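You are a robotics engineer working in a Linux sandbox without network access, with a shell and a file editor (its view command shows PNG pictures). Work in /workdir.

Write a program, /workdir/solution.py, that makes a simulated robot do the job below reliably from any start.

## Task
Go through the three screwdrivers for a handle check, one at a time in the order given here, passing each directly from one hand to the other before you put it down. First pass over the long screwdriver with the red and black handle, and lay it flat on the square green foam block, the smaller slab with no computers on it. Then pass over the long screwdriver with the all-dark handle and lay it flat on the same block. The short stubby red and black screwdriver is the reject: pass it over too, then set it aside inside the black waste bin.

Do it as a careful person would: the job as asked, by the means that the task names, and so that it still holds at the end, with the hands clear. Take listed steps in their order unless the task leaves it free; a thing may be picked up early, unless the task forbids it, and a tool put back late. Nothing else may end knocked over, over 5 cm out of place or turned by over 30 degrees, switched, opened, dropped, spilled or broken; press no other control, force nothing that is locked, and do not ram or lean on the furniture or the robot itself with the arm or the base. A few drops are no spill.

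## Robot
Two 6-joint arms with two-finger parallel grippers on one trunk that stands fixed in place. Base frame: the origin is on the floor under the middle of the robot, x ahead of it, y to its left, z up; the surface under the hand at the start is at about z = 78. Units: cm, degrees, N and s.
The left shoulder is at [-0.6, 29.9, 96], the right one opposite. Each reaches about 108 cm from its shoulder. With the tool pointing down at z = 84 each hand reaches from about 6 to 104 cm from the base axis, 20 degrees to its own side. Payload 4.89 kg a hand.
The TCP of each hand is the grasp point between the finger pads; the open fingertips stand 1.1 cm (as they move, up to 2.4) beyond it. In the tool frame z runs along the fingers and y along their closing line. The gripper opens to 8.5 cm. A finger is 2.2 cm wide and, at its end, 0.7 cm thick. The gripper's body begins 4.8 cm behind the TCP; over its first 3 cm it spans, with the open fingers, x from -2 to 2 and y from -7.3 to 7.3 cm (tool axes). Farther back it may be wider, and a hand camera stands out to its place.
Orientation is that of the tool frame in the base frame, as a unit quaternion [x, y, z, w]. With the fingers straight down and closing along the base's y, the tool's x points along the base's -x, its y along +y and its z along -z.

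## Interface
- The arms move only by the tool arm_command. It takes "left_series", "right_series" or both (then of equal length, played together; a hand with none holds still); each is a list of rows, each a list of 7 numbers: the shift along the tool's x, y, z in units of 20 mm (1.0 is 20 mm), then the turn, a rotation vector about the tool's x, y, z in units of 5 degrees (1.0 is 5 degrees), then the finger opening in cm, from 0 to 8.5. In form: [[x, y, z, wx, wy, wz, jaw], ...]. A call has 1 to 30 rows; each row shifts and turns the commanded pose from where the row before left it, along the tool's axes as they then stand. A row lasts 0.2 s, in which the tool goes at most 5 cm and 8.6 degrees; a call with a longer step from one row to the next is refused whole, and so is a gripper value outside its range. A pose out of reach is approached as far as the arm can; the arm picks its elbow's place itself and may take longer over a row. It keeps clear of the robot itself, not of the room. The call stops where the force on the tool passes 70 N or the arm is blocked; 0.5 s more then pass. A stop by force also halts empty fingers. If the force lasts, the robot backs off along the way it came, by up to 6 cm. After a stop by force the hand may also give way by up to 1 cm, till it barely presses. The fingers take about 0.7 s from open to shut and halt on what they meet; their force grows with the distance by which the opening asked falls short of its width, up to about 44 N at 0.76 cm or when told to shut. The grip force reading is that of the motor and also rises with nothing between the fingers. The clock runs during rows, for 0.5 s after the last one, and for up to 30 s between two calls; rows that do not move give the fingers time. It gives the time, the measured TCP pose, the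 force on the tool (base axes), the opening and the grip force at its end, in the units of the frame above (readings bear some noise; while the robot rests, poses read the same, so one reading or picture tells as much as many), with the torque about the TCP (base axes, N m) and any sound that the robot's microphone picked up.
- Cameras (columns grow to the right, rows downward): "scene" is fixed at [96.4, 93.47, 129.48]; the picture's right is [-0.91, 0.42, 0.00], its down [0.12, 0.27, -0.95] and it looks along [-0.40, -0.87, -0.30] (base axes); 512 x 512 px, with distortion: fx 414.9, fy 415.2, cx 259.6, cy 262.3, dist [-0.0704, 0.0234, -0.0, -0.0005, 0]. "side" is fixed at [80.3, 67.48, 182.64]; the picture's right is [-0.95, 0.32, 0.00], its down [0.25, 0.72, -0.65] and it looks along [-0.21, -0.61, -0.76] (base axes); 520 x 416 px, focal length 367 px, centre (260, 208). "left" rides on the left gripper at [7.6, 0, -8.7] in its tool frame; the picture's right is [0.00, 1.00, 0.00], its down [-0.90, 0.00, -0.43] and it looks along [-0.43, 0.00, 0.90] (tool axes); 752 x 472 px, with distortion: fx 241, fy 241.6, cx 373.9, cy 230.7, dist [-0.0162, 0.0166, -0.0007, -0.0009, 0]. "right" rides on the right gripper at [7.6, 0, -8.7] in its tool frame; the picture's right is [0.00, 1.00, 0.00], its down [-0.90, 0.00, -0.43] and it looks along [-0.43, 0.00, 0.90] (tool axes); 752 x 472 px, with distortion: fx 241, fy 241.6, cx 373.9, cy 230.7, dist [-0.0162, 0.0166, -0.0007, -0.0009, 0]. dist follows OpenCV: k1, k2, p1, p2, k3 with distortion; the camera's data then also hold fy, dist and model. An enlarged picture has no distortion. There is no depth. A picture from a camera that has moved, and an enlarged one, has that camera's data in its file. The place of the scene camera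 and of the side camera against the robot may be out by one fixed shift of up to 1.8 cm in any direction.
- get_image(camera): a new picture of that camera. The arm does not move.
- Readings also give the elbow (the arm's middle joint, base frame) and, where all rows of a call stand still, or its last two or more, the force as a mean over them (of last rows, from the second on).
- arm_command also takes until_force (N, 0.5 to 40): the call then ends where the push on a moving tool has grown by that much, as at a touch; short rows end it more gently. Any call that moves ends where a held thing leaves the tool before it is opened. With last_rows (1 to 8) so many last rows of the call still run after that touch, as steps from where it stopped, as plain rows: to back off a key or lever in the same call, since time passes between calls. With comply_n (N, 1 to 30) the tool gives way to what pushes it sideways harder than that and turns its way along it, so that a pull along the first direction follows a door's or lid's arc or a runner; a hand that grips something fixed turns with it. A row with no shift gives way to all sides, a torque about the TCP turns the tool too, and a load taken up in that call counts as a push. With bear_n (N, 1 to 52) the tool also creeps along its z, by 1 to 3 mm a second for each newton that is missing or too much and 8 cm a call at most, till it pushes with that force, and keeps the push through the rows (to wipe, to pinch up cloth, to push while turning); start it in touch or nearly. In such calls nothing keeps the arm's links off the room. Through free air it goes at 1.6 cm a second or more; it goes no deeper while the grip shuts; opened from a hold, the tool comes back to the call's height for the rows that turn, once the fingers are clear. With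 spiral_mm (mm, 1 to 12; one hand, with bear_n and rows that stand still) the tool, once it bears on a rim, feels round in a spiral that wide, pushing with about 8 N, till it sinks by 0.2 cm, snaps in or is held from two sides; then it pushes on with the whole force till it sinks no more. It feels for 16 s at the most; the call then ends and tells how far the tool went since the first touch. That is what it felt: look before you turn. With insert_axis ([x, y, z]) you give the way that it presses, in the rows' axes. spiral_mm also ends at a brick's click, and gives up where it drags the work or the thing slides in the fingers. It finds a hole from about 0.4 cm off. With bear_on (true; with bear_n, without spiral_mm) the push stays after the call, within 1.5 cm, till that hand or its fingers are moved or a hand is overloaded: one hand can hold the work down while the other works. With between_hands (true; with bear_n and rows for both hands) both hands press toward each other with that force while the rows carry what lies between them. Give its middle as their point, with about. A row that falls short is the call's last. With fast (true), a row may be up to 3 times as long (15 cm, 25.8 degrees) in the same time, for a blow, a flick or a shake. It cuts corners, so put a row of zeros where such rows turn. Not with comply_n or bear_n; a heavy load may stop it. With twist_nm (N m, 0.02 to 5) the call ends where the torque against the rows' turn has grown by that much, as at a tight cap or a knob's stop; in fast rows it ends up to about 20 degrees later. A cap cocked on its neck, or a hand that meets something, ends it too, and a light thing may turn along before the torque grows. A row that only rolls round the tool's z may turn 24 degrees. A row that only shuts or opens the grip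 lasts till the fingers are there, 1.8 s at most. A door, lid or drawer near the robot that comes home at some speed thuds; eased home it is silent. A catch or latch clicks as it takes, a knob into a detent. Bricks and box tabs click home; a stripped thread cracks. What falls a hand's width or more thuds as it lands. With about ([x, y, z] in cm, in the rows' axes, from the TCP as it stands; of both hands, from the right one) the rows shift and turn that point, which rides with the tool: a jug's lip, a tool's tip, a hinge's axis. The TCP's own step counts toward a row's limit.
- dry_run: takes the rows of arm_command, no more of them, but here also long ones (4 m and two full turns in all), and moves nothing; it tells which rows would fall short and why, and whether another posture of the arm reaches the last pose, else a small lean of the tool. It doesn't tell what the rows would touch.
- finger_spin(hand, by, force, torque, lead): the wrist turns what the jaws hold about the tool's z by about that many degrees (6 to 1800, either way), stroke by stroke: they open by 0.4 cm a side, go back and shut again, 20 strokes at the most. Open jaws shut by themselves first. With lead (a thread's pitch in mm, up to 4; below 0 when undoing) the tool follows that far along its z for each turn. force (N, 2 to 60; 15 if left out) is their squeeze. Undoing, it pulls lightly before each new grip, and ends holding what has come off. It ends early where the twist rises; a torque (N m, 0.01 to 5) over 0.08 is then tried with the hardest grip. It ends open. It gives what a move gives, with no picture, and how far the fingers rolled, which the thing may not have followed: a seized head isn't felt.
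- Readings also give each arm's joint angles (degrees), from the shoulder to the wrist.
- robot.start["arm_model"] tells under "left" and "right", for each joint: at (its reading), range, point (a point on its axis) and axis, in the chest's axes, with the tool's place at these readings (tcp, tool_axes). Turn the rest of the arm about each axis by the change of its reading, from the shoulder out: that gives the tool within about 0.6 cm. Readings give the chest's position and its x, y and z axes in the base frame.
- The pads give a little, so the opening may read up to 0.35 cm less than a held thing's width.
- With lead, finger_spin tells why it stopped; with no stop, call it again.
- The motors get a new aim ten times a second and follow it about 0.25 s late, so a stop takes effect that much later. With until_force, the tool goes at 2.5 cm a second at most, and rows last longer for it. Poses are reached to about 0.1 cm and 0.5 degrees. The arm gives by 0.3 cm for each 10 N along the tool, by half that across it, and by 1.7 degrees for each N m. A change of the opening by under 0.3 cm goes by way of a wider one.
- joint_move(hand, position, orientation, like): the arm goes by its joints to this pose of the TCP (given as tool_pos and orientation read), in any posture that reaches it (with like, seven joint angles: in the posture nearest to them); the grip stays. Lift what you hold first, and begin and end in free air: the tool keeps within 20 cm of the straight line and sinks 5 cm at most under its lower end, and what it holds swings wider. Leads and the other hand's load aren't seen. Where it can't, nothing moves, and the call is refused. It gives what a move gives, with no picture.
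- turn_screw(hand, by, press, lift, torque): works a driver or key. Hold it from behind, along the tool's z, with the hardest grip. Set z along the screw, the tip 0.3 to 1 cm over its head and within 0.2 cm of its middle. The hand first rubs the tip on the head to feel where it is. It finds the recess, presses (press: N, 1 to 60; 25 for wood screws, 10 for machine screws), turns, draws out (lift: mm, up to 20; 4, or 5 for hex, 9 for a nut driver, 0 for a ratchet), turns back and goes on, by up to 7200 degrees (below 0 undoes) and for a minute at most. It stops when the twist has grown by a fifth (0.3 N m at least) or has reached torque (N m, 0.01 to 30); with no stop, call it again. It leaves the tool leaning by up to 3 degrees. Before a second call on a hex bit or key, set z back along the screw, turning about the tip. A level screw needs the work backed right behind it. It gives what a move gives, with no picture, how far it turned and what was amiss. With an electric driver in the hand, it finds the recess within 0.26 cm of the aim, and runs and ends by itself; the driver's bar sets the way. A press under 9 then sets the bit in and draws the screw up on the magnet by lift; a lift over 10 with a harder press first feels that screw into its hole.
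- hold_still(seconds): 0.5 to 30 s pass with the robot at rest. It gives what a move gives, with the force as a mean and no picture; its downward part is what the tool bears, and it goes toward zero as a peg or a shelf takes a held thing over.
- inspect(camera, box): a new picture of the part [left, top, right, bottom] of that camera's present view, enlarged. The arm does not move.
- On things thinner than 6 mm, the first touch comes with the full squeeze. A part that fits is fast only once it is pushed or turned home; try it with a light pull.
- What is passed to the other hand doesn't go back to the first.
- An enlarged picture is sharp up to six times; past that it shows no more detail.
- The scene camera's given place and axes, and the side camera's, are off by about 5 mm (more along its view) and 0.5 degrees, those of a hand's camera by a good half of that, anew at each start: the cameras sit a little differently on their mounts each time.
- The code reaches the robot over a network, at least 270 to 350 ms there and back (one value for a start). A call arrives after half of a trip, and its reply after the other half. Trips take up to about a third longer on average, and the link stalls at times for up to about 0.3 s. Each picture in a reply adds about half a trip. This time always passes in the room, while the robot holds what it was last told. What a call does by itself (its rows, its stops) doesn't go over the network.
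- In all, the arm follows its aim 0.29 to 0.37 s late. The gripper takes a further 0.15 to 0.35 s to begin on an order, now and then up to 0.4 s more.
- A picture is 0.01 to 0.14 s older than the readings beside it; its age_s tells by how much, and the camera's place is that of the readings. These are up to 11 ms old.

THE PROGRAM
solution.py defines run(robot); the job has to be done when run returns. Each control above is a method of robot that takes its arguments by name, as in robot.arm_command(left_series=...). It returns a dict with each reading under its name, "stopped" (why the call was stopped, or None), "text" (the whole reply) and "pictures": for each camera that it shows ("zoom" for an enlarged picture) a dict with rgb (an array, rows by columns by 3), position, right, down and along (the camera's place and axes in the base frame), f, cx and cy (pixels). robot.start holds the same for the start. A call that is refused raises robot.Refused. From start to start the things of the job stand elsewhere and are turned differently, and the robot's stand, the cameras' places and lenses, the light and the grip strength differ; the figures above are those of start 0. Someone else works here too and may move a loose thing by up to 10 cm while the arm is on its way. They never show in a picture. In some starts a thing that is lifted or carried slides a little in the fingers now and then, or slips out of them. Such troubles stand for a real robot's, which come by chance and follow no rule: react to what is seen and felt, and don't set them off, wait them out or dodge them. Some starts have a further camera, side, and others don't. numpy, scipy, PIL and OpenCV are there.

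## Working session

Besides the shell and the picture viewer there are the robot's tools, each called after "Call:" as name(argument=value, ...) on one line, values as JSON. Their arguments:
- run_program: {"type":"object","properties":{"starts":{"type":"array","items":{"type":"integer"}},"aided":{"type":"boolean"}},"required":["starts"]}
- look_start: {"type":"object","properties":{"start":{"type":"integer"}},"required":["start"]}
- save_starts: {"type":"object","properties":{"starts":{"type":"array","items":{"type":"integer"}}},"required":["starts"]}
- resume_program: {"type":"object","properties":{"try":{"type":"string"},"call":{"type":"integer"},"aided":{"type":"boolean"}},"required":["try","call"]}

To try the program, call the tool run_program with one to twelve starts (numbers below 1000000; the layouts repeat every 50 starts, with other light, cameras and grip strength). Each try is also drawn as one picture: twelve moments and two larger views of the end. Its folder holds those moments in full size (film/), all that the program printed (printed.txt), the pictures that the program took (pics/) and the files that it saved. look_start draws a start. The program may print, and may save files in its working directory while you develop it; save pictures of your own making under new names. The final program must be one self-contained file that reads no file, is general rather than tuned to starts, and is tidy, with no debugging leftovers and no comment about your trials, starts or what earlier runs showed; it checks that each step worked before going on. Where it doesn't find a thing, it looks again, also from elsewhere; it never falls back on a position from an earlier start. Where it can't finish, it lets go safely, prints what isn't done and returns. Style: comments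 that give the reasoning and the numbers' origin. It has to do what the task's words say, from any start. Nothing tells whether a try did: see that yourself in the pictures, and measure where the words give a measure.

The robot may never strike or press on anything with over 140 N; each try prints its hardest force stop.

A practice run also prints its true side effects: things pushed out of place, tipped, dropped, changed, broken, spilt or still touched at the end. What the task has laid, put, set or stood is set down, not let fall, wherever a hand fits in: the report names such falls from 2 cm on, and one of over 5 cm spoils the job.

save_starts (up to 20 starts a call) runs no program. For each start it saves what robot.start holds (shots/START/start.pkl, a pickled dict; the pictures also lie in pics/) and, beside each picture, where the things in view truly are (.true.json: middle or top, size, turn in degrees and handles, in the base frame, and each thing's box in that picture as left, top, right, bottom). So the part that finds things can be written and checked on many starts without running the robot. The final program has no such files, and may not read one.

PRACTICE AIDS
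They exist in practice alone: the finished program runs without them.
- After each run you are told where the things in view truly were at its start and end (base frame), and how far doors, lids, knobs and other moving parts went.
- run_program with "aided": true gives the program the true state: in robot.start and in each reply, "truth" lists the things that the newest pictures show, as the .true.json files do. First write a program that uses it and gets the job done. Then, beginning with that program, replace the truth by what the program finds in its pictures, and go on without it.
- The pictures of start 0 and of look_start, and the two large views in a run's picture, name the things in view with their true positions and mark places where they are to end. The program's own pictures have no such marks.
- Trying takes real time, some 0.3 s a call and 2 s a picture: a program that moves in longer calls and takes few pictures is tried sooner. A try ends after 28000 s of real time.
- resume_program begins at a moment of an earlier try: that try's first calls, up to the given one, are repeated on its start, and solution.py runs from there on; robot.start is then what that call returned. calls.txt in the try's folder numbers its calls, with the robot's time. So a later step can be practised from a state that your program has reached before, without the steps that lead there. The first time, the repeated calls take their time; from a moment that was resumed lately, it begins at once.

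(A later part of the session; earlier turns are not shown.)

Call:
run_program(starts=[0,3], aided=true)

```text
start 0: the program crashed; ended at 211 s after 101 calls; force stops 0; side effects: none; picture: runs/006_start0/film.png
truly, at the start (base frame, cm): flat screwdriver middle [59.9, 38.3, 79.5], turned -48.0 degrees; foam block middle [70.5, -0.3, 79.2], turned 6.0 degrees; cross screwdriver middle [56.3, -39.5, 79.5], turned 174.0 degrees; stubby screwdriver middle [55.3, -18.1, 79.6], turned -52.0 degrees; waste bin middle [83.2, -35.5, 91.5], turned -166.0 degrees
truly, at the end (base frame, cm): flat screwdriver middle [57.8, 37.0, 79.2], turned -56.0 degrees; foam block middle [70.5, -0.3, 79.2], turned 6.0 degrees; cross screwdriver middle [56.3, -39.5, 79.5], turned 174.0 degrees; stubby screwdriver middle [55.3, -18.1, 79.6], turned -52.0 degrees; waste bin middle [83.2, -35.5, 91.5], turned -166.0 degrees; power adapter middle [56.5, 52.7, 79.7], turned -61.0 degrees; power adapter middle [74.6, 37.1, 79.7], turned 62.0 degrees; long foam shaving middle [77.1, 52.2, 78.1], turned 90.0 degrees; adapter lead middle [79.6, 54.0, 79.5]; network cable middle [50.3, 14.6, 78.3]; foam chip middle [84.7, 35.2, 78.2], turned 90.0 degrees; adapter lead middle [89.1, 50.8, 79.8]; power strip middle [92.6, 51.9, 82.0], turned 88.0 degrees; yellow cable b-end plug middle [53.5, -1.6, 78.5], turned -180.0 degrees
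truly, parts that move: power strip switch turns from -11 (shut) to 11 (open) degrees: -11 at the start, -11 to -11 on the way, -11 at the end
ROLL 12 3.34 22 [59.7, 38.1, 79.5] [[55.7, 42.6, 79.5]] -47.0
ROLL -12 3.39 0 [59.9, 38.3, 79.5] [[55.8, 42.6, 79.5]] -46.0
ROLL 20 3.33 22 [59.8, 38.2, 79.5] [[55.6, 42.6, 79.5]] -46.0
ROLL -20 3.36 0 [59.8, 38.3, 79.5] [[55.6, 42.7, 79.5]] -46.0
ROLL 28 3.34 22 [59.7, 38.4, 79.5] [[55.6, 42.8, 79.5]] -47.0
ROLL -28 3.37 22 [59.3, 37.9, 79.5] [[55.1, 42.3, 79.5]] -47.0
ROLL 35 3.47 65 [59.1, 37.7, 79.5] [[55.1, 42.2, 79.7]] -48.0
ROLL 35 3.33 101 [58.9, 37.5, 79.2] [[55.1, 42.1, 79.6]] -49.0
Traceback (most recent call last):
  File "solution.py", line 612, in run
    try: aided(spy)
         ~~~~~^^^^^
  File "solution.py", line 648, in aided
    G,line=pick(g,d,4.0,-roll*0.35 if abs(roll)>30 else 0); w=H.width(g)
           ~~~~^^^^^^^^^^^^^^^^^^^^^^^^^^^^^^^^^^^^^^^^^^^
  File "solution.py", line 642, in pick
    H.straight(g,G.pose,1.0); H.set_jaw(g,0); H.load[g]=(d,G.hold); H.straight(g,raised(G.pose,4))
                                                                    ~~~~~~~~~~^^^^^^^^^^^^^^^^^^^^
  File "solution.py", line 566, in straight
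    return self.follow(hand, [self.pose(hand), goal], step, **options)
           ~~~~~~~~~~~^^^^^^^^^^^^^^^^^^^^^^^^^^^^^^^^^^^^^^^^^^^^^^^^
  File "solution.py", line 560, in follow
    self.check_grip(hand)
    ~~~~~~~~~~~~~~~^^^^^^
  File "solution.py", line 536, in check_grip
    raise Slipped("it slipped out of the %s hand" % hand)
<run_path>.Slipped: it slipped out of the left hand

start 3: the program ran to its end; ended at 70 s after 25 calls; force stops 0; side effects: flat screwdriver doesn't lie flat; picture: runs/006_start3/film.png
truly, at the start (base frame, cm): flat screwdriver middle [54.8, 22.6, 79.5], turned -80.0 degrees; foam block middle [75.4, 1.8, 79.2], turned -167.0 degrees; cross screwdriver middle [51.1, -39.6, 79.5], turned 71.0 degrees; stubby screwdriver middle [41.0, -15.1, 79.6], turned -112.0 degrees; waste bin middle [76.4, -34.1, 91.5], turned -162.0 degrees
truly, at the end (base frame, cm): flat screwdriver middle [72.1, 1.0, 81.2], turned -90.0 degrees; foam block middle [75.5, 1.8, 79.2], turned -167.0 degrees; cross screwdriver middle [51.1, -39.6, 79.5], turned 71.0 degrees; stubby screwdriver middle [41.0, -15.1, 79.6], turned -112.0 degrees; waste bin middle [76.4, -34.1, 91.5], turned -162.0 degrees; foam crumb middle [83.1, 15.3, 78.2], turned 41.0 degrees; yellow cable b-end plug latch middle [48.5, -2.3, 79.0], turned to -0.0 degrees (shut 0.0, open 4.0); yellow cable b-end plug middle [48.5, -1.6, 78.5], turned -180.0 degrees; short lead usb plug middle [95.1, 19.5, 78.4], turned -19.0 degrees; network cable middle [45.3, 14.6, 78.3]; yellow cable a-end plug latch middle [41.5, -2.3, 79.0], turned to -0.0 degrees (shut 0.0, open 4.0); yellow cable a-end plug middle [41.5, -1.6, 78.5], turned -180.0 degrees; power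 adapter middle [69.6, 37.1, 79.7], turned 62.0 degrees; foam chip middle [79.7, 35.2, 78.2], turned 90.0 degrees; short usb lead middle [101.9, 19.4, 79.0]; charge level button middle [102.0, -18.0, 79.8], slid to -0.0 (shut 0.0, open 0.1)
truly, parts that move: node 1 cooling fan turns from 0 (shut) to 360 (open) degrees: -0 at the start, -0 to -0 on the way, -0 at the end; charge level button slides from 0 (shut) to 1 (open) mm: -0 at the start, -0 to -0 on the way, -0 at the end; yellow cable b-end plug latch turns from 0 (shut) to 4 (open) degrees: -0 at the start, -0 to -0 on the way, -0 at the end; yellow cable a-end plug latch turns from 0 (shut) to 4 (open) degrees: -0 at the start, -0 to -0 on the way, -0 at the end
Pass(giver=Pose(p=array([52.02, 10.76, 98.03]), R=array([[ 0.9 , -0.02, -0.44],
       [-0.44, -0.03, -0.9 ],
       [ 0.  ,  1.  , -0.03]])), taker=Pose(p=array([54.55,  7.22, 98.03]), R=array([[-0.87,  0.02,  0.5 ],
       [ 0.5 ,  0.03,  0.87],
       [-0.  ,  1.  , -0.03]])))
   both left t 37.1 centre in tool [ 7.82 -0.12  1.1 ] want [7.98 0.   1.46] axis [ 1.   -0.02 -0.02] yaw -26.0 tilt 86 w 3.32 F [0.6, -0.7, 1.9] [-0.56, -0.01, -0.04]
{'name': 'flat screwdriver', 'centre': [71.9, 0.9, 81.2], 'size': [21.4, 3.4, 3.1], 'yaw': -89.0, 'tilt': 169, 'foot_top_z': [78.0, 84.3], 'handles': [[71.8, 6.9, 82.0]]}
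{'name': 'flat screwdriver', 'centre': [72.1, 1.0, 81.2], 'size': [21.4, 3.4, 3.1], 'yaw': -90.0, 'tilt': 173, 'foot_top_z': [78.5, 84.0], 'handles': [[72.1, 7.0, 82.0]]}
```

```bash
cd /workdir; ls -la . src dev runs; cat src/a_geometry.py
```

```text
.:
total 64
drwxr-xr-x  8 agent agent  4096 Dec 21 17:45 .
drwxr-xr-x 22 root  root   4096 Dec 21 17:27 ..
drwxr-xr-x  2 agent agent  4096 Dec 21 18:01 dev
drwxr-xr-x  2 agent agent  4096 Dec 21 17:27 pics
drwxr-xr-x  7 agent agent  4096 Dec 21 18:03 runs
drwxr-xr-x 42 agent agent  4096 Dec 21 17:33 shots
-rw-r--r--  1 agent agent 31736 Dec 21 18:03 solution.py
drwxr-xr-x  2 agent agent  4096 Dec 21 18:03 src
drwxr-xr-x  3 agent agent  4096 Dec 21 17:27 start0

dev:
total 2636
drwxr-xr-x 2 agent agent    4096 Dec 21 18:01 .
drwxr-xr-x 8 agent agent    4096 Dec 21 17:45 ..
-rw-r--r-- 1 agent agent    1562 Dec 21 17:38 geo.py
-rw-r--r-- 1 agent agent 1663530 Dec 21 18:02 m.png
-rw-r--r-- 1 agent agent  992960 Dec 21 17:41 m2.png
-rw-r--r-- 1 agent agent     410 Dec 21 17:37 mf.py
-rw-r--r-- 1 agent agent     692 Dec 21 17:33 mont.py
-rw-r--r-- 1 agent agent     663 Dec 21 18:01 show.py
-rw-r--r-- 1 agent agent    1631 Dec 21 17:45 t_kin.py
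-rw-r--r-- 1 agent agent    2065 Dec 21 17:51 t_plan.py
-rw-r--r-- 1 agent agent     389 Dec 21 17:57 truth.py

runs:
total 28
drwxr-xr-x 7 agent agent 4096 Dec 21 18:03 .
drwxr-xr-x 8 agent agent 4096 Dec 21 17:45 ..
drwxr-xr-x 4 agent agent 4096 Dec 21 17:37 003_start0
drwxr-xr-x 4 agent agent 4096 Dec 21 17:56 004_start0
drwxr-xr-x 4 agent agent 4096 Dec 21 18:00 005_start0
drwxr-xr-x 4 agent agent 4096 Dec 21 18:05 006_start0
drwxr-xr-x 4 agent agent 4096 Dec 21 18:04 006_start3

src:
total 60
drwxr-xr-x 2 agent agent  4096 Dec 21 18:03 .
drwxr-xr-x 8 agent agent  4096 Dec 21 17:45 ..
-rw-r--r-- 1 agent agent  8945 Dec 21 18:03 a_geometry.py
-rw-r--r-- 1 agent agent  6936 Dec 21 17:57 aided_job.py
-rw-r--r-- 1 agent agent 13031 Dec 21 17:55 c_plan.py
-rw-r--r-- 1 agent agent  4936 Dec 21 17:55 d_hands.py
-rw-r--r-- 1 agent agent  4824 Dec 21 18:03 exp1.py
import itertools
from collections import namedtuple

import cv2
import numpy as np
from scipy.spatial.transform import Rotation, Slerp

UP = np.array([0.0, 0.0, 1.0])
OTHER = {"left": "right", "right": "left"}
SIDE = {"left": 1.0, "right": -1.0}      # sign of y on that hand's side

# ---------------------------------------------------------------------------
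# The things of the job. Lengths are in cm, angles in degrees throughout.
# ---------------------------------------------------------------------------

DESK = 78.0                              # height of the desk top, as given
FOAM_SIZE = (17.5, 14.7, 2.5)            # measured in rectified pictures
BIN_FOOT, BIN_RIM, BIN_HEIGHT = 9.6, 12.0, 27.0   # outer radii and height, likewise

# A screwdriver is a solid of revolution; s runs along its axis from the butt.
#   profile: (s, radius) of the handle      red: stretches of s that are red
#   slope:   how far the tip hangs when it lies on a level surface
#   first, second: the s at which the giving and the taking hand hold it
Driver = namedtuple("Driver", "name length profile red slope first second giver")

RED = Driver("long red and black screwdriver", 21.2,
             ((0, 0.6), (0.4, 1.3), (1.2, 1.7), (5.8, 1.65), (8.3, 1.25), (9.6, 1.35), (10.3, 1.15), (10.6, 0.6)),
             ((0, 1.6), (8.2, 10.6)), 4.0, 2.6, 6.5, "left")
DARK = Driver("long dark screwdriver", 20.4,
              ((0, 0.6), (0.4, 1.2), (1.3, 1.55), (5.6, 1.55), (8.2, 1.15), (9.7, 1.2), (10.3, 1.05), (10.5, 0.6)),
              (), 4.0, 2.6, 6.5, "right")
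STUBBY = Driver("stubby screwdriver", 9.4,
                ((0, 0.6), (0.35, 1.35), (0.9, 1.8), (2.8, 1.75), (4.1, 1.35), (4.7, 1.45), (5.2, 1.0)),
                ((0, 0.9), (4.1, 5.2)), 9.0, 2.2, 7.7, "left")
SHAFT_RADIUS = 0.3

Pose = namedtuple("Pose", "p R")         # TCP, and the tool's axes as columns
Line = namedtuple("Line", "butt axis")   # a screwdriver, in the base frame or (a hold) in the tool's


def unit(v):
    return np.asarray(v, float) / np.linalg.norm(v)


def turned(v, axis, angle):
    """v turned about the unit vector axis (Rodrigues' formula)."""
    c, s = np.cos(np.radians(angle)), np.sin(np.radians(angle))
    return v * c + np.cross(axis, v) * s + axis * (axis @ v) * (1 - c)


def heading(yaw, rise=0.0):
    yaw, rise = np.radians(yaw), np.radians(rise)
    return np.array([np.cos(yaw) * np.cos(rise), np.sin(yaw) * np.cos(rise), np.sin(rise)])


def yaw_of(v):
    return np.degrees(np.arctan2(v[1], v[0]))


def angle_between(a, b):
    return np.degrees(np.arccos(np.clip(a @ b, -1, 1)))


def point_on(line, s):
    return line.butt + np.multiply.outer(s, line.axis)


def radius_at(driver, s):
    return np.interp(s, *zip(*driver.profile), right=SHAFT_RADIUS)


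def resting(driver, s, xy, yaw, surface):
    """The screwdriver lying on a level surface, with its point s over xy."""
    axis = heading(yaw, -driver.slope)
    along, radius = np.array(driver.profile).T
    height = np.max(radius - (along - s) * axis[2]) - 0.1      # the grip's flats lie 1 mm inside the profile
    return Line(np.array([xy[0], xy[1], surface + height]) - s * axis, axis)


def hold_at(s, angle, depth):
    """A hold: the point s lies depth beyond the TCP, the axis at angle from the tool's x towards its z."""
    axis = np.array([np.cos(np.radians(angle)), 0.0, np.sin(np.radians(angle))])
    return Line(np.array([0.0, 0.0, depth]) - s * axis, axis)


def in_base(pose, hold):
    return Line(pose.p + pose.R @ hold.butt, pose.R @ hold.axis)


def in_tool(pose, line):
    return Line(pose.R.T @ (line.butt - pose.p), pose.R.T @ line.axis)


def tool_pose(hold, line, roll):
    """The tool pose that brings a hold onto a line: from above, rolled about the line by roll."""
    y = turned(unit(np.cross(line.axis, UP)), line.axis, roll) * np.sign(hold.axis[0])
    closing = np.array([0.0, 1.0, 0.0])
    R = np.c_[line.axis, y, np.cross(line.axis, y)] @ np.array([hold.axis, closing, np.cross(hold.axis, closing)])
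    return Pose(line.butt - R @ hold.butt, R)


def backed(pose, by):
    return Pose(pose.p - by * pose.R[:, 2], pose.R)


def raised(pose, by):
    return Pose(pose.p + by * UP, pose.R)


# ---------------------------------------------------------------------------
# The arms: posture and bulk. The controller doesn't keep the links off the
# room, and the wrist is level with the bin's rim when the fingers are at the
# desk, so every pose and path is checked against this model first.
# ---------------------------------------------------------------------------

# From robot.start["arm_model"], for the left arm; the right is its mirror image.
SHOULDER = np.array([6.0, 42.0, 96.0])
UPPER_ARM, FOREARM, WRIST_ASIDE, WRIST_AHEAD, TOOL_LENGTH = 42.5, 39.2, 13.4, 10.0, 24.2
LINK_RADIUS = 4.2                        # measured 3.8 to 4.0 in a picture from the other hand

Posture = namedtuple("Posture", "elbow wrist1 wrist2 wrist3 slack spin")


def posture(hand, pose):
    """Where the joints stand for a tool pose, elbow up, or None if that is out of reach.

    slack is the reach in hand (cm); spin is the last joint's angle.
    """
    mirror = np.array([1.0, SIDE[hand], 1.0])
    x, z = pose.R[:, 0] * mirror, pose.R[:, 2] * mirror
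    wrist3 = pose.p * mirror - TOOL_LENGTH * z
    out = wrist3 - SHOULDER
    span = np.hypot(out[0], out[1])
    if span < 25:                        # folded up against its own shoulder
        return None
    ahead = heading(yaw_of(out) + np.degrees(np.arcsin(WRIST_ASIDE / span)))
    aside = np.cross(UP, ahead)
    if abs(z @ aside) > 0.9:             # within 25 degrees of the wrist's singular line
        return None
    bend = unit(np.cross(z, aside))
    wrist2 = wrist3 - WRIST_AHEAD * bend
    wrist1 = wrist2 + WRIST_ASIDE * aside
    reach = np.linalg.norm(wrist1 - SHOULDER)
    slack = UPPER_ARM + FOREARM - reach
    if slack < 0.8 or reach < 20:
        return None
    lift = np.degrees(np.arccos((UPPER_ARM ** 2 + reach ** 2 - FOREARM ** 2) / (2 * UPPER_ARM * reach)))
    elbow = SHOULDER + UPPER_ARM * turned((wrist1 - SHOULDER) / reach, aside, -lift)
    spin = np.degrees(np.arctan2(np.cross(bend, x) @ z, -bend @ x))
    return Posture(elbow * mirror, wrist1 * mirror, wrist2 * mirror, wrist3 * mirror, slack, spin)


def fingertip(opening):
    """How far the tips stand beyond the TCP: 2.4 shut, 1.1 open, on the arc of a 5.7 cm link."""
    return 2.42 - 5.7 + np.sqrt(5.7 ** 2 - (opening / 2 - 0.57) ** 2)


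def lowest_fingertip(pose, opening):
    """Height of the lowest corner of the fingers, which are 2.2 wide and 0.7 thick."""
    x, y, z = pose.R[2]
    return pose.p[2] + z * fingertip(opening) - 1.1 * abs(x) - (opening / 2 + 0.7) * abs(y)


def hand_balls(opening):
    """The hand as balls (x, y, z, radius) in the tool frame; the first four are the finger pads."""
    half = opening / 2
    balls = [(0, k * (half + 0.4), fingertip(opening) - back, 1.2) for k in (-1, 1) for back in (1.0, 2.8)]
    balls += [(0, k * (half + 1.6), -3.6, 2.1) for k in (-1, 1)]           # finger links
    balls += [(0, k * 5.0, -7.2, 2.3) for k in (-1, 1)]                    # knuckles
    balls += [(8.3, 0, -9.8, 2.2), (5.3, 0, -11.5, 1.2), (-3.8, 0, -10, 2.8)]   # camera, its stalk, plug
    balls += [(0, 0, -8, 3.3)] + [(0, 0, z, LINK_RADIUS) for z in np.arange(-12.5, -28, -2.5)]
    return np.array(balls, float)


def arm_balls(hand, pose, opening):
    """Hand, wrist and forearm as balls in the base frame, or None if the pose is out of reach."""
    joints = posture(hand, pose)
    if joints is None or abs(joints.spin) > 170:       # the last joint ends at 175
        return None
    balls = hand_balls(opening)
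    balls[:, :3] = pose.p + balls[:, :3] @ pose.R.T
    # The housings stand about 2 cm out past their joints.
    links = [np.linspace(joints.wrist3, joints.wrist2 + 0.15 * (joints.wrist2 - joints.wrist3), 6),
             np.linspace(joints.wrist2, joints.wrist1 + 0.15 * (joints.wrist1 - joints.wrist2), 7),
             np.linspace(joints.wrist1, joints.elbow, 12)]
    centres = np.vstack(links)
    return np.vstack([balls, np.c_[centres, np.full(len(centres), LINK_RADIUS)]])


def driver_balls(driver, line):
    s = np.arange(1.0, driver.length + 0.5, 1.5)
    return np.c_[point_on(line, s), radius_at(driver, s)]


def gap_between(a, b):
    return np.min(np.linalg.norm(a[:, None, :3] - b[None, :, :3], axis=2) - a[:, None, 3] - b[None, :, 3])


def gap_to_bin(balls, centre):
    """Least distance to the bin's wall, from inside or outside; the wall counts as 0.8 thick."""
    foot, wall = np.array([BIN_FOOT - 0.2, DESK]), np.array([BIN_RIM - BIN_FOOT - 0.2, BIN_HEIGHT])
    section = np.c_[np.linalg.norm(balls[:, :2] - centre, axis=1), balls[:, 2]] - foot
    nearest = np.outer(np.clip(section @ wall / (wall @ wall), 0, 1), wall)
    return np.min(np.linalg.norm(section - nearest, axis=1) - balls[:, 3]) - 0.4
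```

```bash
cd /workdir; cat src/c_plan.py src/d_hands.py
```

```text
# ---------------------------------------------------------------------------
# Planning: of many candidate poses, take the cheapest that is in reach and clear.
# ---------------------------------------------------------------------------

OPEN = 8.5
PLAY = 0.9            # room on each side between an opened finger and the handle
AMPLE = 4.0           # a gap this wide needs no more care
LEAST_GAP = 0.8       # with the padding in the balls, this covers the error in the bin's place
CLUTTER = 3.0         # chargers and plugs near the screwdrivers are about this tall
HOVER = 13.0          # from here the camera sees a whole screwdriver
STAND_OFF = 9.0       # the taking hand waits this far back
SPLAY = 60.0          # each hand leans this far from upright in the pass

Grasp = namedtuple("Grasp", "pose hold")
Pass = namedtuple("Pass", "giver taker")


def wide_for(driver, s):
    """The opening that goes round the screwdriver at s with some play."""
    return 2 * np.max(radius_at(driver, s + np.array([-1.1, 0, 1.1]))) + 2 * PLAY


def held_at(hold):
    """The s that lies between the pads."""
    return (np.array([0, 0, 1.0]) - hold.butt) @ hold.axis


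def stations(hand):
    """Poses out of the other arm's way: one that overlooks the desk, and one further aside."""
    def station(x, y, z, turn):
        down = heading(turn * SIDE[hand], -80)
        back = unit(np.cross(down, np.cross(down, heading(turn * SIDE[hand]))))
        return Pose(np.array([x, y * SIDE[hand], z]), np.c_[back, np.cross(down, back), down])
    return station(54.0, 22.0, 122.0, 0), station(46.0, 44.0, 120.0, -25)


def way_between(hand, start, goal):
    """Poses 1 cm or 2 degrees apart on the straight way, spinning the way that the last joint allows."""
    first, last = posture(hand, start), posture(hand, goal)
    z0, z1 = start.R[:, 2], goal.R[:, 2]
    if first is None or last is None:
        return None
    steps = 1 + int(max(np.linalg.norm(goal.p - start.p), angle_between(z0, z1) / 2, abs(last.spin - first.spin) / 2))
    poses, x = [start], start.R[:, 0]
    for t in np.linspace(0, 1, steps + 1)[1:]:
        p, z = start.p + t * (goal.p - start.p), unit(z0 + t * (z1 - z0))
        x = unit(x - z * (x @ z))
        now = posture(hand, Pose(p, np.c_[x, np.cross(z, x), z]))
        if now is None:
            return None
        x = turned(x, z, SIDE[hand] * (now.spin - first.spin - t * (last.spin - first.spin)))
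        poses.append(Pose(p, np.c_[x, np.cross(z, x), z]))
    return poses


def gap_at(hand, pose, opening, bin_xy, load=None, other=None):
    """Least gap from the arm and its load (driver, hold) to the bin, the desk's clutter and the other arm."""
    balls = arm_balls(hand, pose, opening)
    if balls is None:
        return -np.inf
    gap = np.min(balls[6:, 2] - balls[6:, 3]) - DESK - CLUTTER + AMPLE / 2
    if load is not None:
        balls = np.vstack([balls, driver_balls(load[0], in_base(pose, load[1]))])
    if bin_xy is not None:
        gap = min(gap, gap_to_bin(balls, bin_xy))
    if other is not None:
        gap = min(gap, gap_between(balls, other))
    return gap


def cost_of(hand, poses, opening, bin_xy, load=None):
    """What speaks against a run of poses: narrow gaps, a stretched arm, the last joint near its end."""
    gap = np.inf
    for pose in poses:
        gap = min(gap, gap_at(hand, pose, opening, bin_xy, load))
        if gap < LEAST_GAP:
            return np.inf
    joints = [posture(hand, pose) for pose in poses]
    return (max(0, AMPLE - gap) ** 2 + 0.5 * max(0, 3 - min(j.slack for j in joints)) ** 2
            + 0.1 * max(0, max(abs(j.spin) for j in joints) - 150))


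def cheapest(options):
    """options: (cost known beforehand, function that gives the further cost and the plan)."""
    best, plan = np.inf, None
    for cost, work_out in sorted(options, key=lambda option: option[0]):
        if cost >= best:
            break
        more, candidate = work_out()
        if cost + more < best:
            best, plan = cost + more, candidate
    return best, plan


def plan_route(hand, start, goal, opening, bin_xy, load, other):
    """Legs from start to goal: straight if that is clear, else by way of higher and nearer points."""
    def gap(pose):
        return gap_at(hand, pose, opening, bin_xy, load, other)

    def via(pose, height, pull):
        home = SHOULDER * [1, SIDE[hand], 1] - pose.p
        return Pose(pose.p + pull * heading(yaw_of(home)) + max(0, height - pose.p[2]) * UP, pose.R)

    routes = [[start, goal]]
    for height, pull in itertools.product((100, 108, 116, 124), (0, 12)):
        above_start, above_goal = via(start, height, pull), via(goal, height, pull)
        routes += [[start, above_start, goal], [start, above_goal, goal], [start, above_start, above_goal, goal]]
    wanted = min(AMPLE, gap(start), gap(goal)) - 0.3
    best, widest = None, min(LEAST_GAP, wanted) - 0.1
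    for route in routes:
        legs = [way_between(hand, a, b) for a, b in zip(route, route[1:])]
        if any(leg is None for leg in legs):
            continue
        least = min(gap(pose) for leg in legs for pose in leg[::2])
        if least > widest:
            best, widest = legs, least
        if least >= wanted:
            break
    return best


def grasp_on(driver, line, s, camera_side, roll, pitch):
    """The grasp of a lying screwdriver at s, as deep as the surface under it lets the fingertips go."""
    angle = -driver.slope if camera_side < 0 else driver.slope
    angle += pitch + (180 if camera_side < 0 else 0)
    pose = tool_pose(hold_at(s, angle, 0.0), line, roll)
    surface = point_on(line, s)[2] - (point_on(resting(driver, s, (0, 0), 0, 0.0), s)[2])
    openings = (wide_for(driver, s), 2 * radius_at(driver, s))
    short = surface + 0.35 - min(lowest_fingertip(pose, opening) for opening in openings)
    depth = max(0.9, short / -pose.R[2, 2])
    return Grasp(backed(pose, depth), hold_at(s, angle, depth))


def plan_pick(hand, driver, line, s, bin_xy):
    """Upright and with the camera over the shaft if there is room, else turned about or leaning."""
    def work_out(camera_side, roll, pitch):
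        grasp = grasp_on(driver, line, s, camera_side, roll, pitch)
        poses = [backed(grasp.pose, by) for by in np.linspace(0, HOVER, 4)]
        return cost_of(hand, poses, wide_for(driver, s), bin_xy), grasp

    return cheapest([((side < 0) + (roll / 5) ** 2 + (pitch / 7) ** 2, lambda a=(side, roll, pitch): work_out(*a))
                     for side in (1, -1) for roll in (0, -4, 4, -8, 8, -12, 12, -17, 17)
                     for pitch in (0, -8, 8, -16, 16, -24, 24)])[1]


def taker_hold(driver, lean):
    """The taking hand's hold: camera over the butt, the hand leaning towards the tip by lean."""
    return hold_at(driver.second, 180 + lean, 0.9)


def pass_poses(giver, first, second, line):
    """Both hands' poses for a screwdriver on this line, each leaning to its own side."""
    roll = SPLAY * SIDE[giver] * -np.sign(line.axis[0])
    return Pass(tool_pose(first, line, roll), tool_pose(second, line, -roll))


def plan_pass(giver, driver, first, second, near_x, bin_xy):
    """Where to pass: low over the middle of the desk, so that a slip would land on it."""
    taker = OTHER[giver]

    def work_out(ahead, y, height, yaw):
        axis = heading(yaw)
        line = Line(np.array([near_x + ahead, y, DESK + height]) - driver.second * axis, axis)
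        poses = pass_poses(giver, first, second, line)
        cost = (cost_of(giver, [poses.giver, backed(poses.giver, STAND_OFF)], OPEN, bin_xy, (driver, first))
                + cost_of(taker, [poses.taker, backed(poses.taker, STAND_OFF)], OPEN, bin_xy))
        if np.isfinite(cost) and gap_between(arm_balls(giver, poses.giver, 3.5)[6:],
                                             arm_balls(taker, poses.taker, 5.5)[6:]) < 1.5:
            cost = np.inf
        return cost, poses

    return cheapest([((ahead / 8) ** 2 + ((y - 8) / 8) ** 2 + (height - 14) / 6 + (turn / 30) ** 2,
                      lambda a=(ahead, y, height, way + turn): work_out(*a))
                     for ahead in (0, -5, 5) for y in (8, 0, 16, 24) for height in (14, 20, 26, 34)
                     for way in (0, 180) for turn in (0, -15, 15, -30, 30, -45, 45)])[1]


def foam_lines(driver, foam):
    """Places on the block as (cost, line): 3.4 to either side of its middle, best along its long side.

    The screwdrivers are longer than the block; they are shifted 1 cm towards
    the tip so that the handle, which bears the weight, is well on it.
    """
    for turn, across in itertools.product(range(0, 360, 15), (-3.4, 3.4)):
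        axis = heading(foam.yaw + turn)
        xy = foam.xy + (axis + across * np.cross(UP, axis))[:2]
        askew = min(turn % 90, -turn % 90)
        cost = 1.5 * np.sin(np.radians(turn)) ** 2 + askew / 10
        yield cost, resting(driver, driver.length / 2, xy, foam.yaw + turn, DESK + FOAM_SIZE[2])


def laying_options(hand, driver, holds, line, bin_xy, cost=0.0):
    def work_out(hold, roll):
        pose = tool_pose(hold, line, roll)
        poses = [pose, backed(pose, 6.0)]
        return cost_of(hand, poses, wide_for(driver, held_at(hold)), bin_xy, (driver, hold)), Grasp(pose, hold)

    return [(cost + (np.degrees(np.arcsin(hold.axis[2])) / 18) ** 2 + (roll / 7) ** 2,
             lambda a=(hold, roll): work_out(*a))
            for hold in holds for roll in (0, -7, 7, -14, 14, -21, 21)]


def plan_laying(hand, driver, holds, foam, bin_xy, neighbour, follower):
    """The place on the block and the best of the possible holds for it.

    neighbour: balls of a screwdriver that lies there already. follower: the one
    still to come, whose hand must be able to reach the place that is left.
    """
    def place_left(line):
        """What it will cost to lay the follower beside this line."""
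        across = unit(np.cross(UP, line.axis))[:2]
        middle = point_on(line, driver.length / 2)[:2]
        xy = middle - 2 * across * ((middle - foam.xy) @ across)
        options = []
        for turn in (0, 180):
            beside = resting(follower, follower.length / 2, xy - (turn > 0) * 2 * line.axis[:2],
                             yaw_of(line.axis) + turn, DESK + FOAM_SIZE[2])
            options += laying_options(OTHER[follower.giver], follower,
                                      [taker_hold(follower, lean) for lean in LEANS], beside, bin_xy)
        return min(cheapest(options)[0], 30.0)

    def work_out(line):
        cost, grasp = cheapest(laying_options(hand, driver, holds, line, bin_xy))
        if grasp is not None and follower is not None:
            cost += place_left(line)
        return cost, grasp

    options = []
    for cost, line in foam_lines(driver, foam):
        if neighbour is not None:
            # The opened fingers need PLAY and their own 0.7 beside the handle.
            room = gap_between(driver_balls(driver, line), neighbour)
            if room < PLAY + 0.7 + 0.3:
                continue
            cost += 2 * max(0, 2.8 - room)
        options.append((cost, lambda line=line: work_out(line)))
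    return cheapest(options)[1]


LEANS = (0, 12, 24, 36)       # leaning gains reach and takes the wrist away from the bin
BIN_LEAN = 55                 # held so by its shaft, the stubby hangs well below the fingers
BIN_FLOOR = DESK + 0.4


def plan_binning(hand, driver, hold, bin_xy):
    """Poses from over the rim down to where the stubby meets the bin's floor, or as near as the wrist allows.

    The hand's widest part, from plug to camera, is kept centred in the bin.
    Tilting the fingers back towards the robot lifts the wrist off the rim at
    the bottom; tilting them outwards gains reach at the top.
    """
    opening = wide_for(driver, held_at(hold))
    out = yaw_of(np.append(bin_xy, 0) - SHOULDER * [1, SIDE[hand], 1])
    over_rim = BIN_HEIGHT + 3.0

    def pose_at(height, tilt, spin):
        z = heading(out + 180, tilt - 90)
        x = turned(unit(np.cross(z, np.cross(z, heading(out)))), z, spin)
        R = np.c_[x, np.cross(z, x), z]
        centred = [2.0, 0.0, np.interp(height, (8, 22), (-10, 0))]
        pose = Pose(np.append(bin_xy, 0.0) - R @ centred, R)
        balls = driver_balls(driver, in_base(pose, hold))
        lowest = min(np.min(balls[:, 2] - balls[:, 3]), lowest_fingertip(pose, opening))
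        return raised(pose, BIN_FLOOR + height - lowest)

    def work_out(low_tilt, top_tilt, spin, short):
        poses = [pose_at(height, np.interp(height, (4, over_rim), (low_tilt, top_tilt)), spin)
                 for height in np.linspace(over_rim, short, 9)]
        return cost_of(hand, poses[::-1], opening, bin_xy, (driver, hold)), poses

    return cheapest([(4 * short + (low / 20) ** 2 + (top / 20) ** 2, lambda a=(low, top, spin, short): work_out(*a))
                     for low in (0, 6, 12, 18) for top in (0, -12, -24) for spin in range(-160, 161, 20)
                     for short in (0, 1, 2, 3, 4, 5)])[1]


# ---------------------------------------------------------------------------
# Moving the hands
# ---------------------------------------------------------------------------

class Trouble(Exception):
    """A step didn't work; the job goes on from what can then be seen."""


class Slipped(Trouble):
    """The screwdriver has left the fingers."""


class Hands:
    """Turns poses into rows for arm_command, and keeps the newest readings and what each hand holds."""

    def __init__(self, robot):
        self.robot = robot
        self.readings = robot.start
        self.jaw = {"left": OPEN, "right": OPEN}
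        self.load = {"left": None, "right": None}       # (driver, hold)

    def pose(self, hand):
        return Pose(np.array(self.readings[hand + "_tool_pos"], float),
                    Rotation.from_quat(self.readings[hand + "_orientation"]).as_matrix())

    def width(self, hand):
        return self.readings[hand + "_width"]

    def balls(self, hand):
        """That arm and its load as an obstacle for the other."""
        pose = self.pose(hand)
        balls = arm_balls(hand, pose, self.width(hand))
        if balls is None:
            balls = hand_balls(self.width(hand))
            balls[:, :3] = pose.p + balls[:, :3] @ pose.R.T
        if self.load[hand] is not None:
            driver, hold = self.load[hand]
            balls = np.vstack([balls, driver_balls(driver, in_base(pose, hold))])
        return balls

    def command(self, hand, rows, **options):
        rows = [[float(v) for v in row] + [float(self.jaw[hand])] for row in rows]
        self.readings = self.robot.arm_command(**{hand + "_series": rows}, **options)
        return self.readings["stopped"]

    def set_jaw(self, hand, opening):
        self.jaw[hand] = min(opening, OPEN)
        self.command(hand, [[0] * 6] * 3)
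        return self.width(hand)

    def check_grip(self, hand):
        """Fingers that were told to shut read 0 unless there is something between them."""
        if self.load[hand] is not None and self.width(hand) < 0.15:
            self.load[hand] = None
            raise Slipped("it slipped out of the %s hand" % hand)

    def follow(self, hand, poses, step=3.0, **options):
        """Go along closely spaced poses, step cm a row and easing in and out. Returns why it stopped early, or None."""
        points = np.array([pose.p for pose in poses])
        turns = Rotation.from_matrix([pose.R for pose in poses])
        # Rows needed between neighbours; a row may turn 8.6 degrees.
        needed = np.maximum(np.linalg.norm(np.diff(points, axis=0), axis=1) / step,
                            np.degrees((turns[:-1].inv() * turns[1:]).magnitude()) / 7.5)
        clock = np.r_[0, np.cumsum(needed + 1e-6)]
        between = Slerp(clock, turns)
        calls = np.linspace(0, clock[-1], 1 + int(np.ceil(clock[-1] / 26)))
        for begin, end in zip(calls, calls[1:]):
            count = int(np.ceil(end - begin)) + 3
            pace = np.minimum(3, np.minimum(np.arange(count, 0, -1), np.arange(1, count + 1)))
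            times = np.clip(begin + (end - begin) * np.cumsum(pace) / pace.sum(), 0, clock[-1])
            rows, (p, R) = [], self.pose(hand)
            for t, next_R in zip(times, between(times).as_matrix()):
                next_p = np.array([np.interp(t, clock, points[:, k]) for k in range(3)])
                rows.append([*(R.T @ (next_p - p) / 2), *(Rotation.from_matrix(R.T @ next_R).as_rotvec(degrees=True) / 5)])
                p, R = next_p, next_R
            stopped = self.command(hand, rows, **options)
            if stopped and self.load[hand] is not None:
                self.command(hand, [[0] * 6] * 3)        # time for emptied fingers to shut
            self.check_grip(hand)
            if stopped:
                return stopped
        return None

    def straight(self, hand, goal, step=2.0, **options):
        return self.follow(hand, [self.pose(hand), goal], step, **options)

    def arrived(self, hand, goal, within=0.6):
        now = self.pose(hand)
        return (np.linalg.norm(now.p - goal.p) < within
                and Rotation.from_matrix(now.R.T @ goal.R).magnitude() < np.radians(3))

    def travel(self, hand, goal, bin_xy):
        """Through free air to a pose, round the bin and the other arm."""
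        for _ in range(3):
            if self.arrived(hand, goal, 0.4):
                return
            legs = plan_route(hand, self.pose(hand), goal, max(self.jaw[hand], self.width(hand)), bin_xy,
                              self.load[hand], self.balls(OTHER[hand]))
            if legs is None:
                raise Trouble("no clear way for the %s arm" % hand)
            for leg in legs:
                if self.follow(hand, leg, 3.0 if self.load[hand] else 4.0):
                    break
        if not self.arrived(hand, goal, 1.0):
            raise Trouble("the %s arm didn't get where it was sent" % hand)
```

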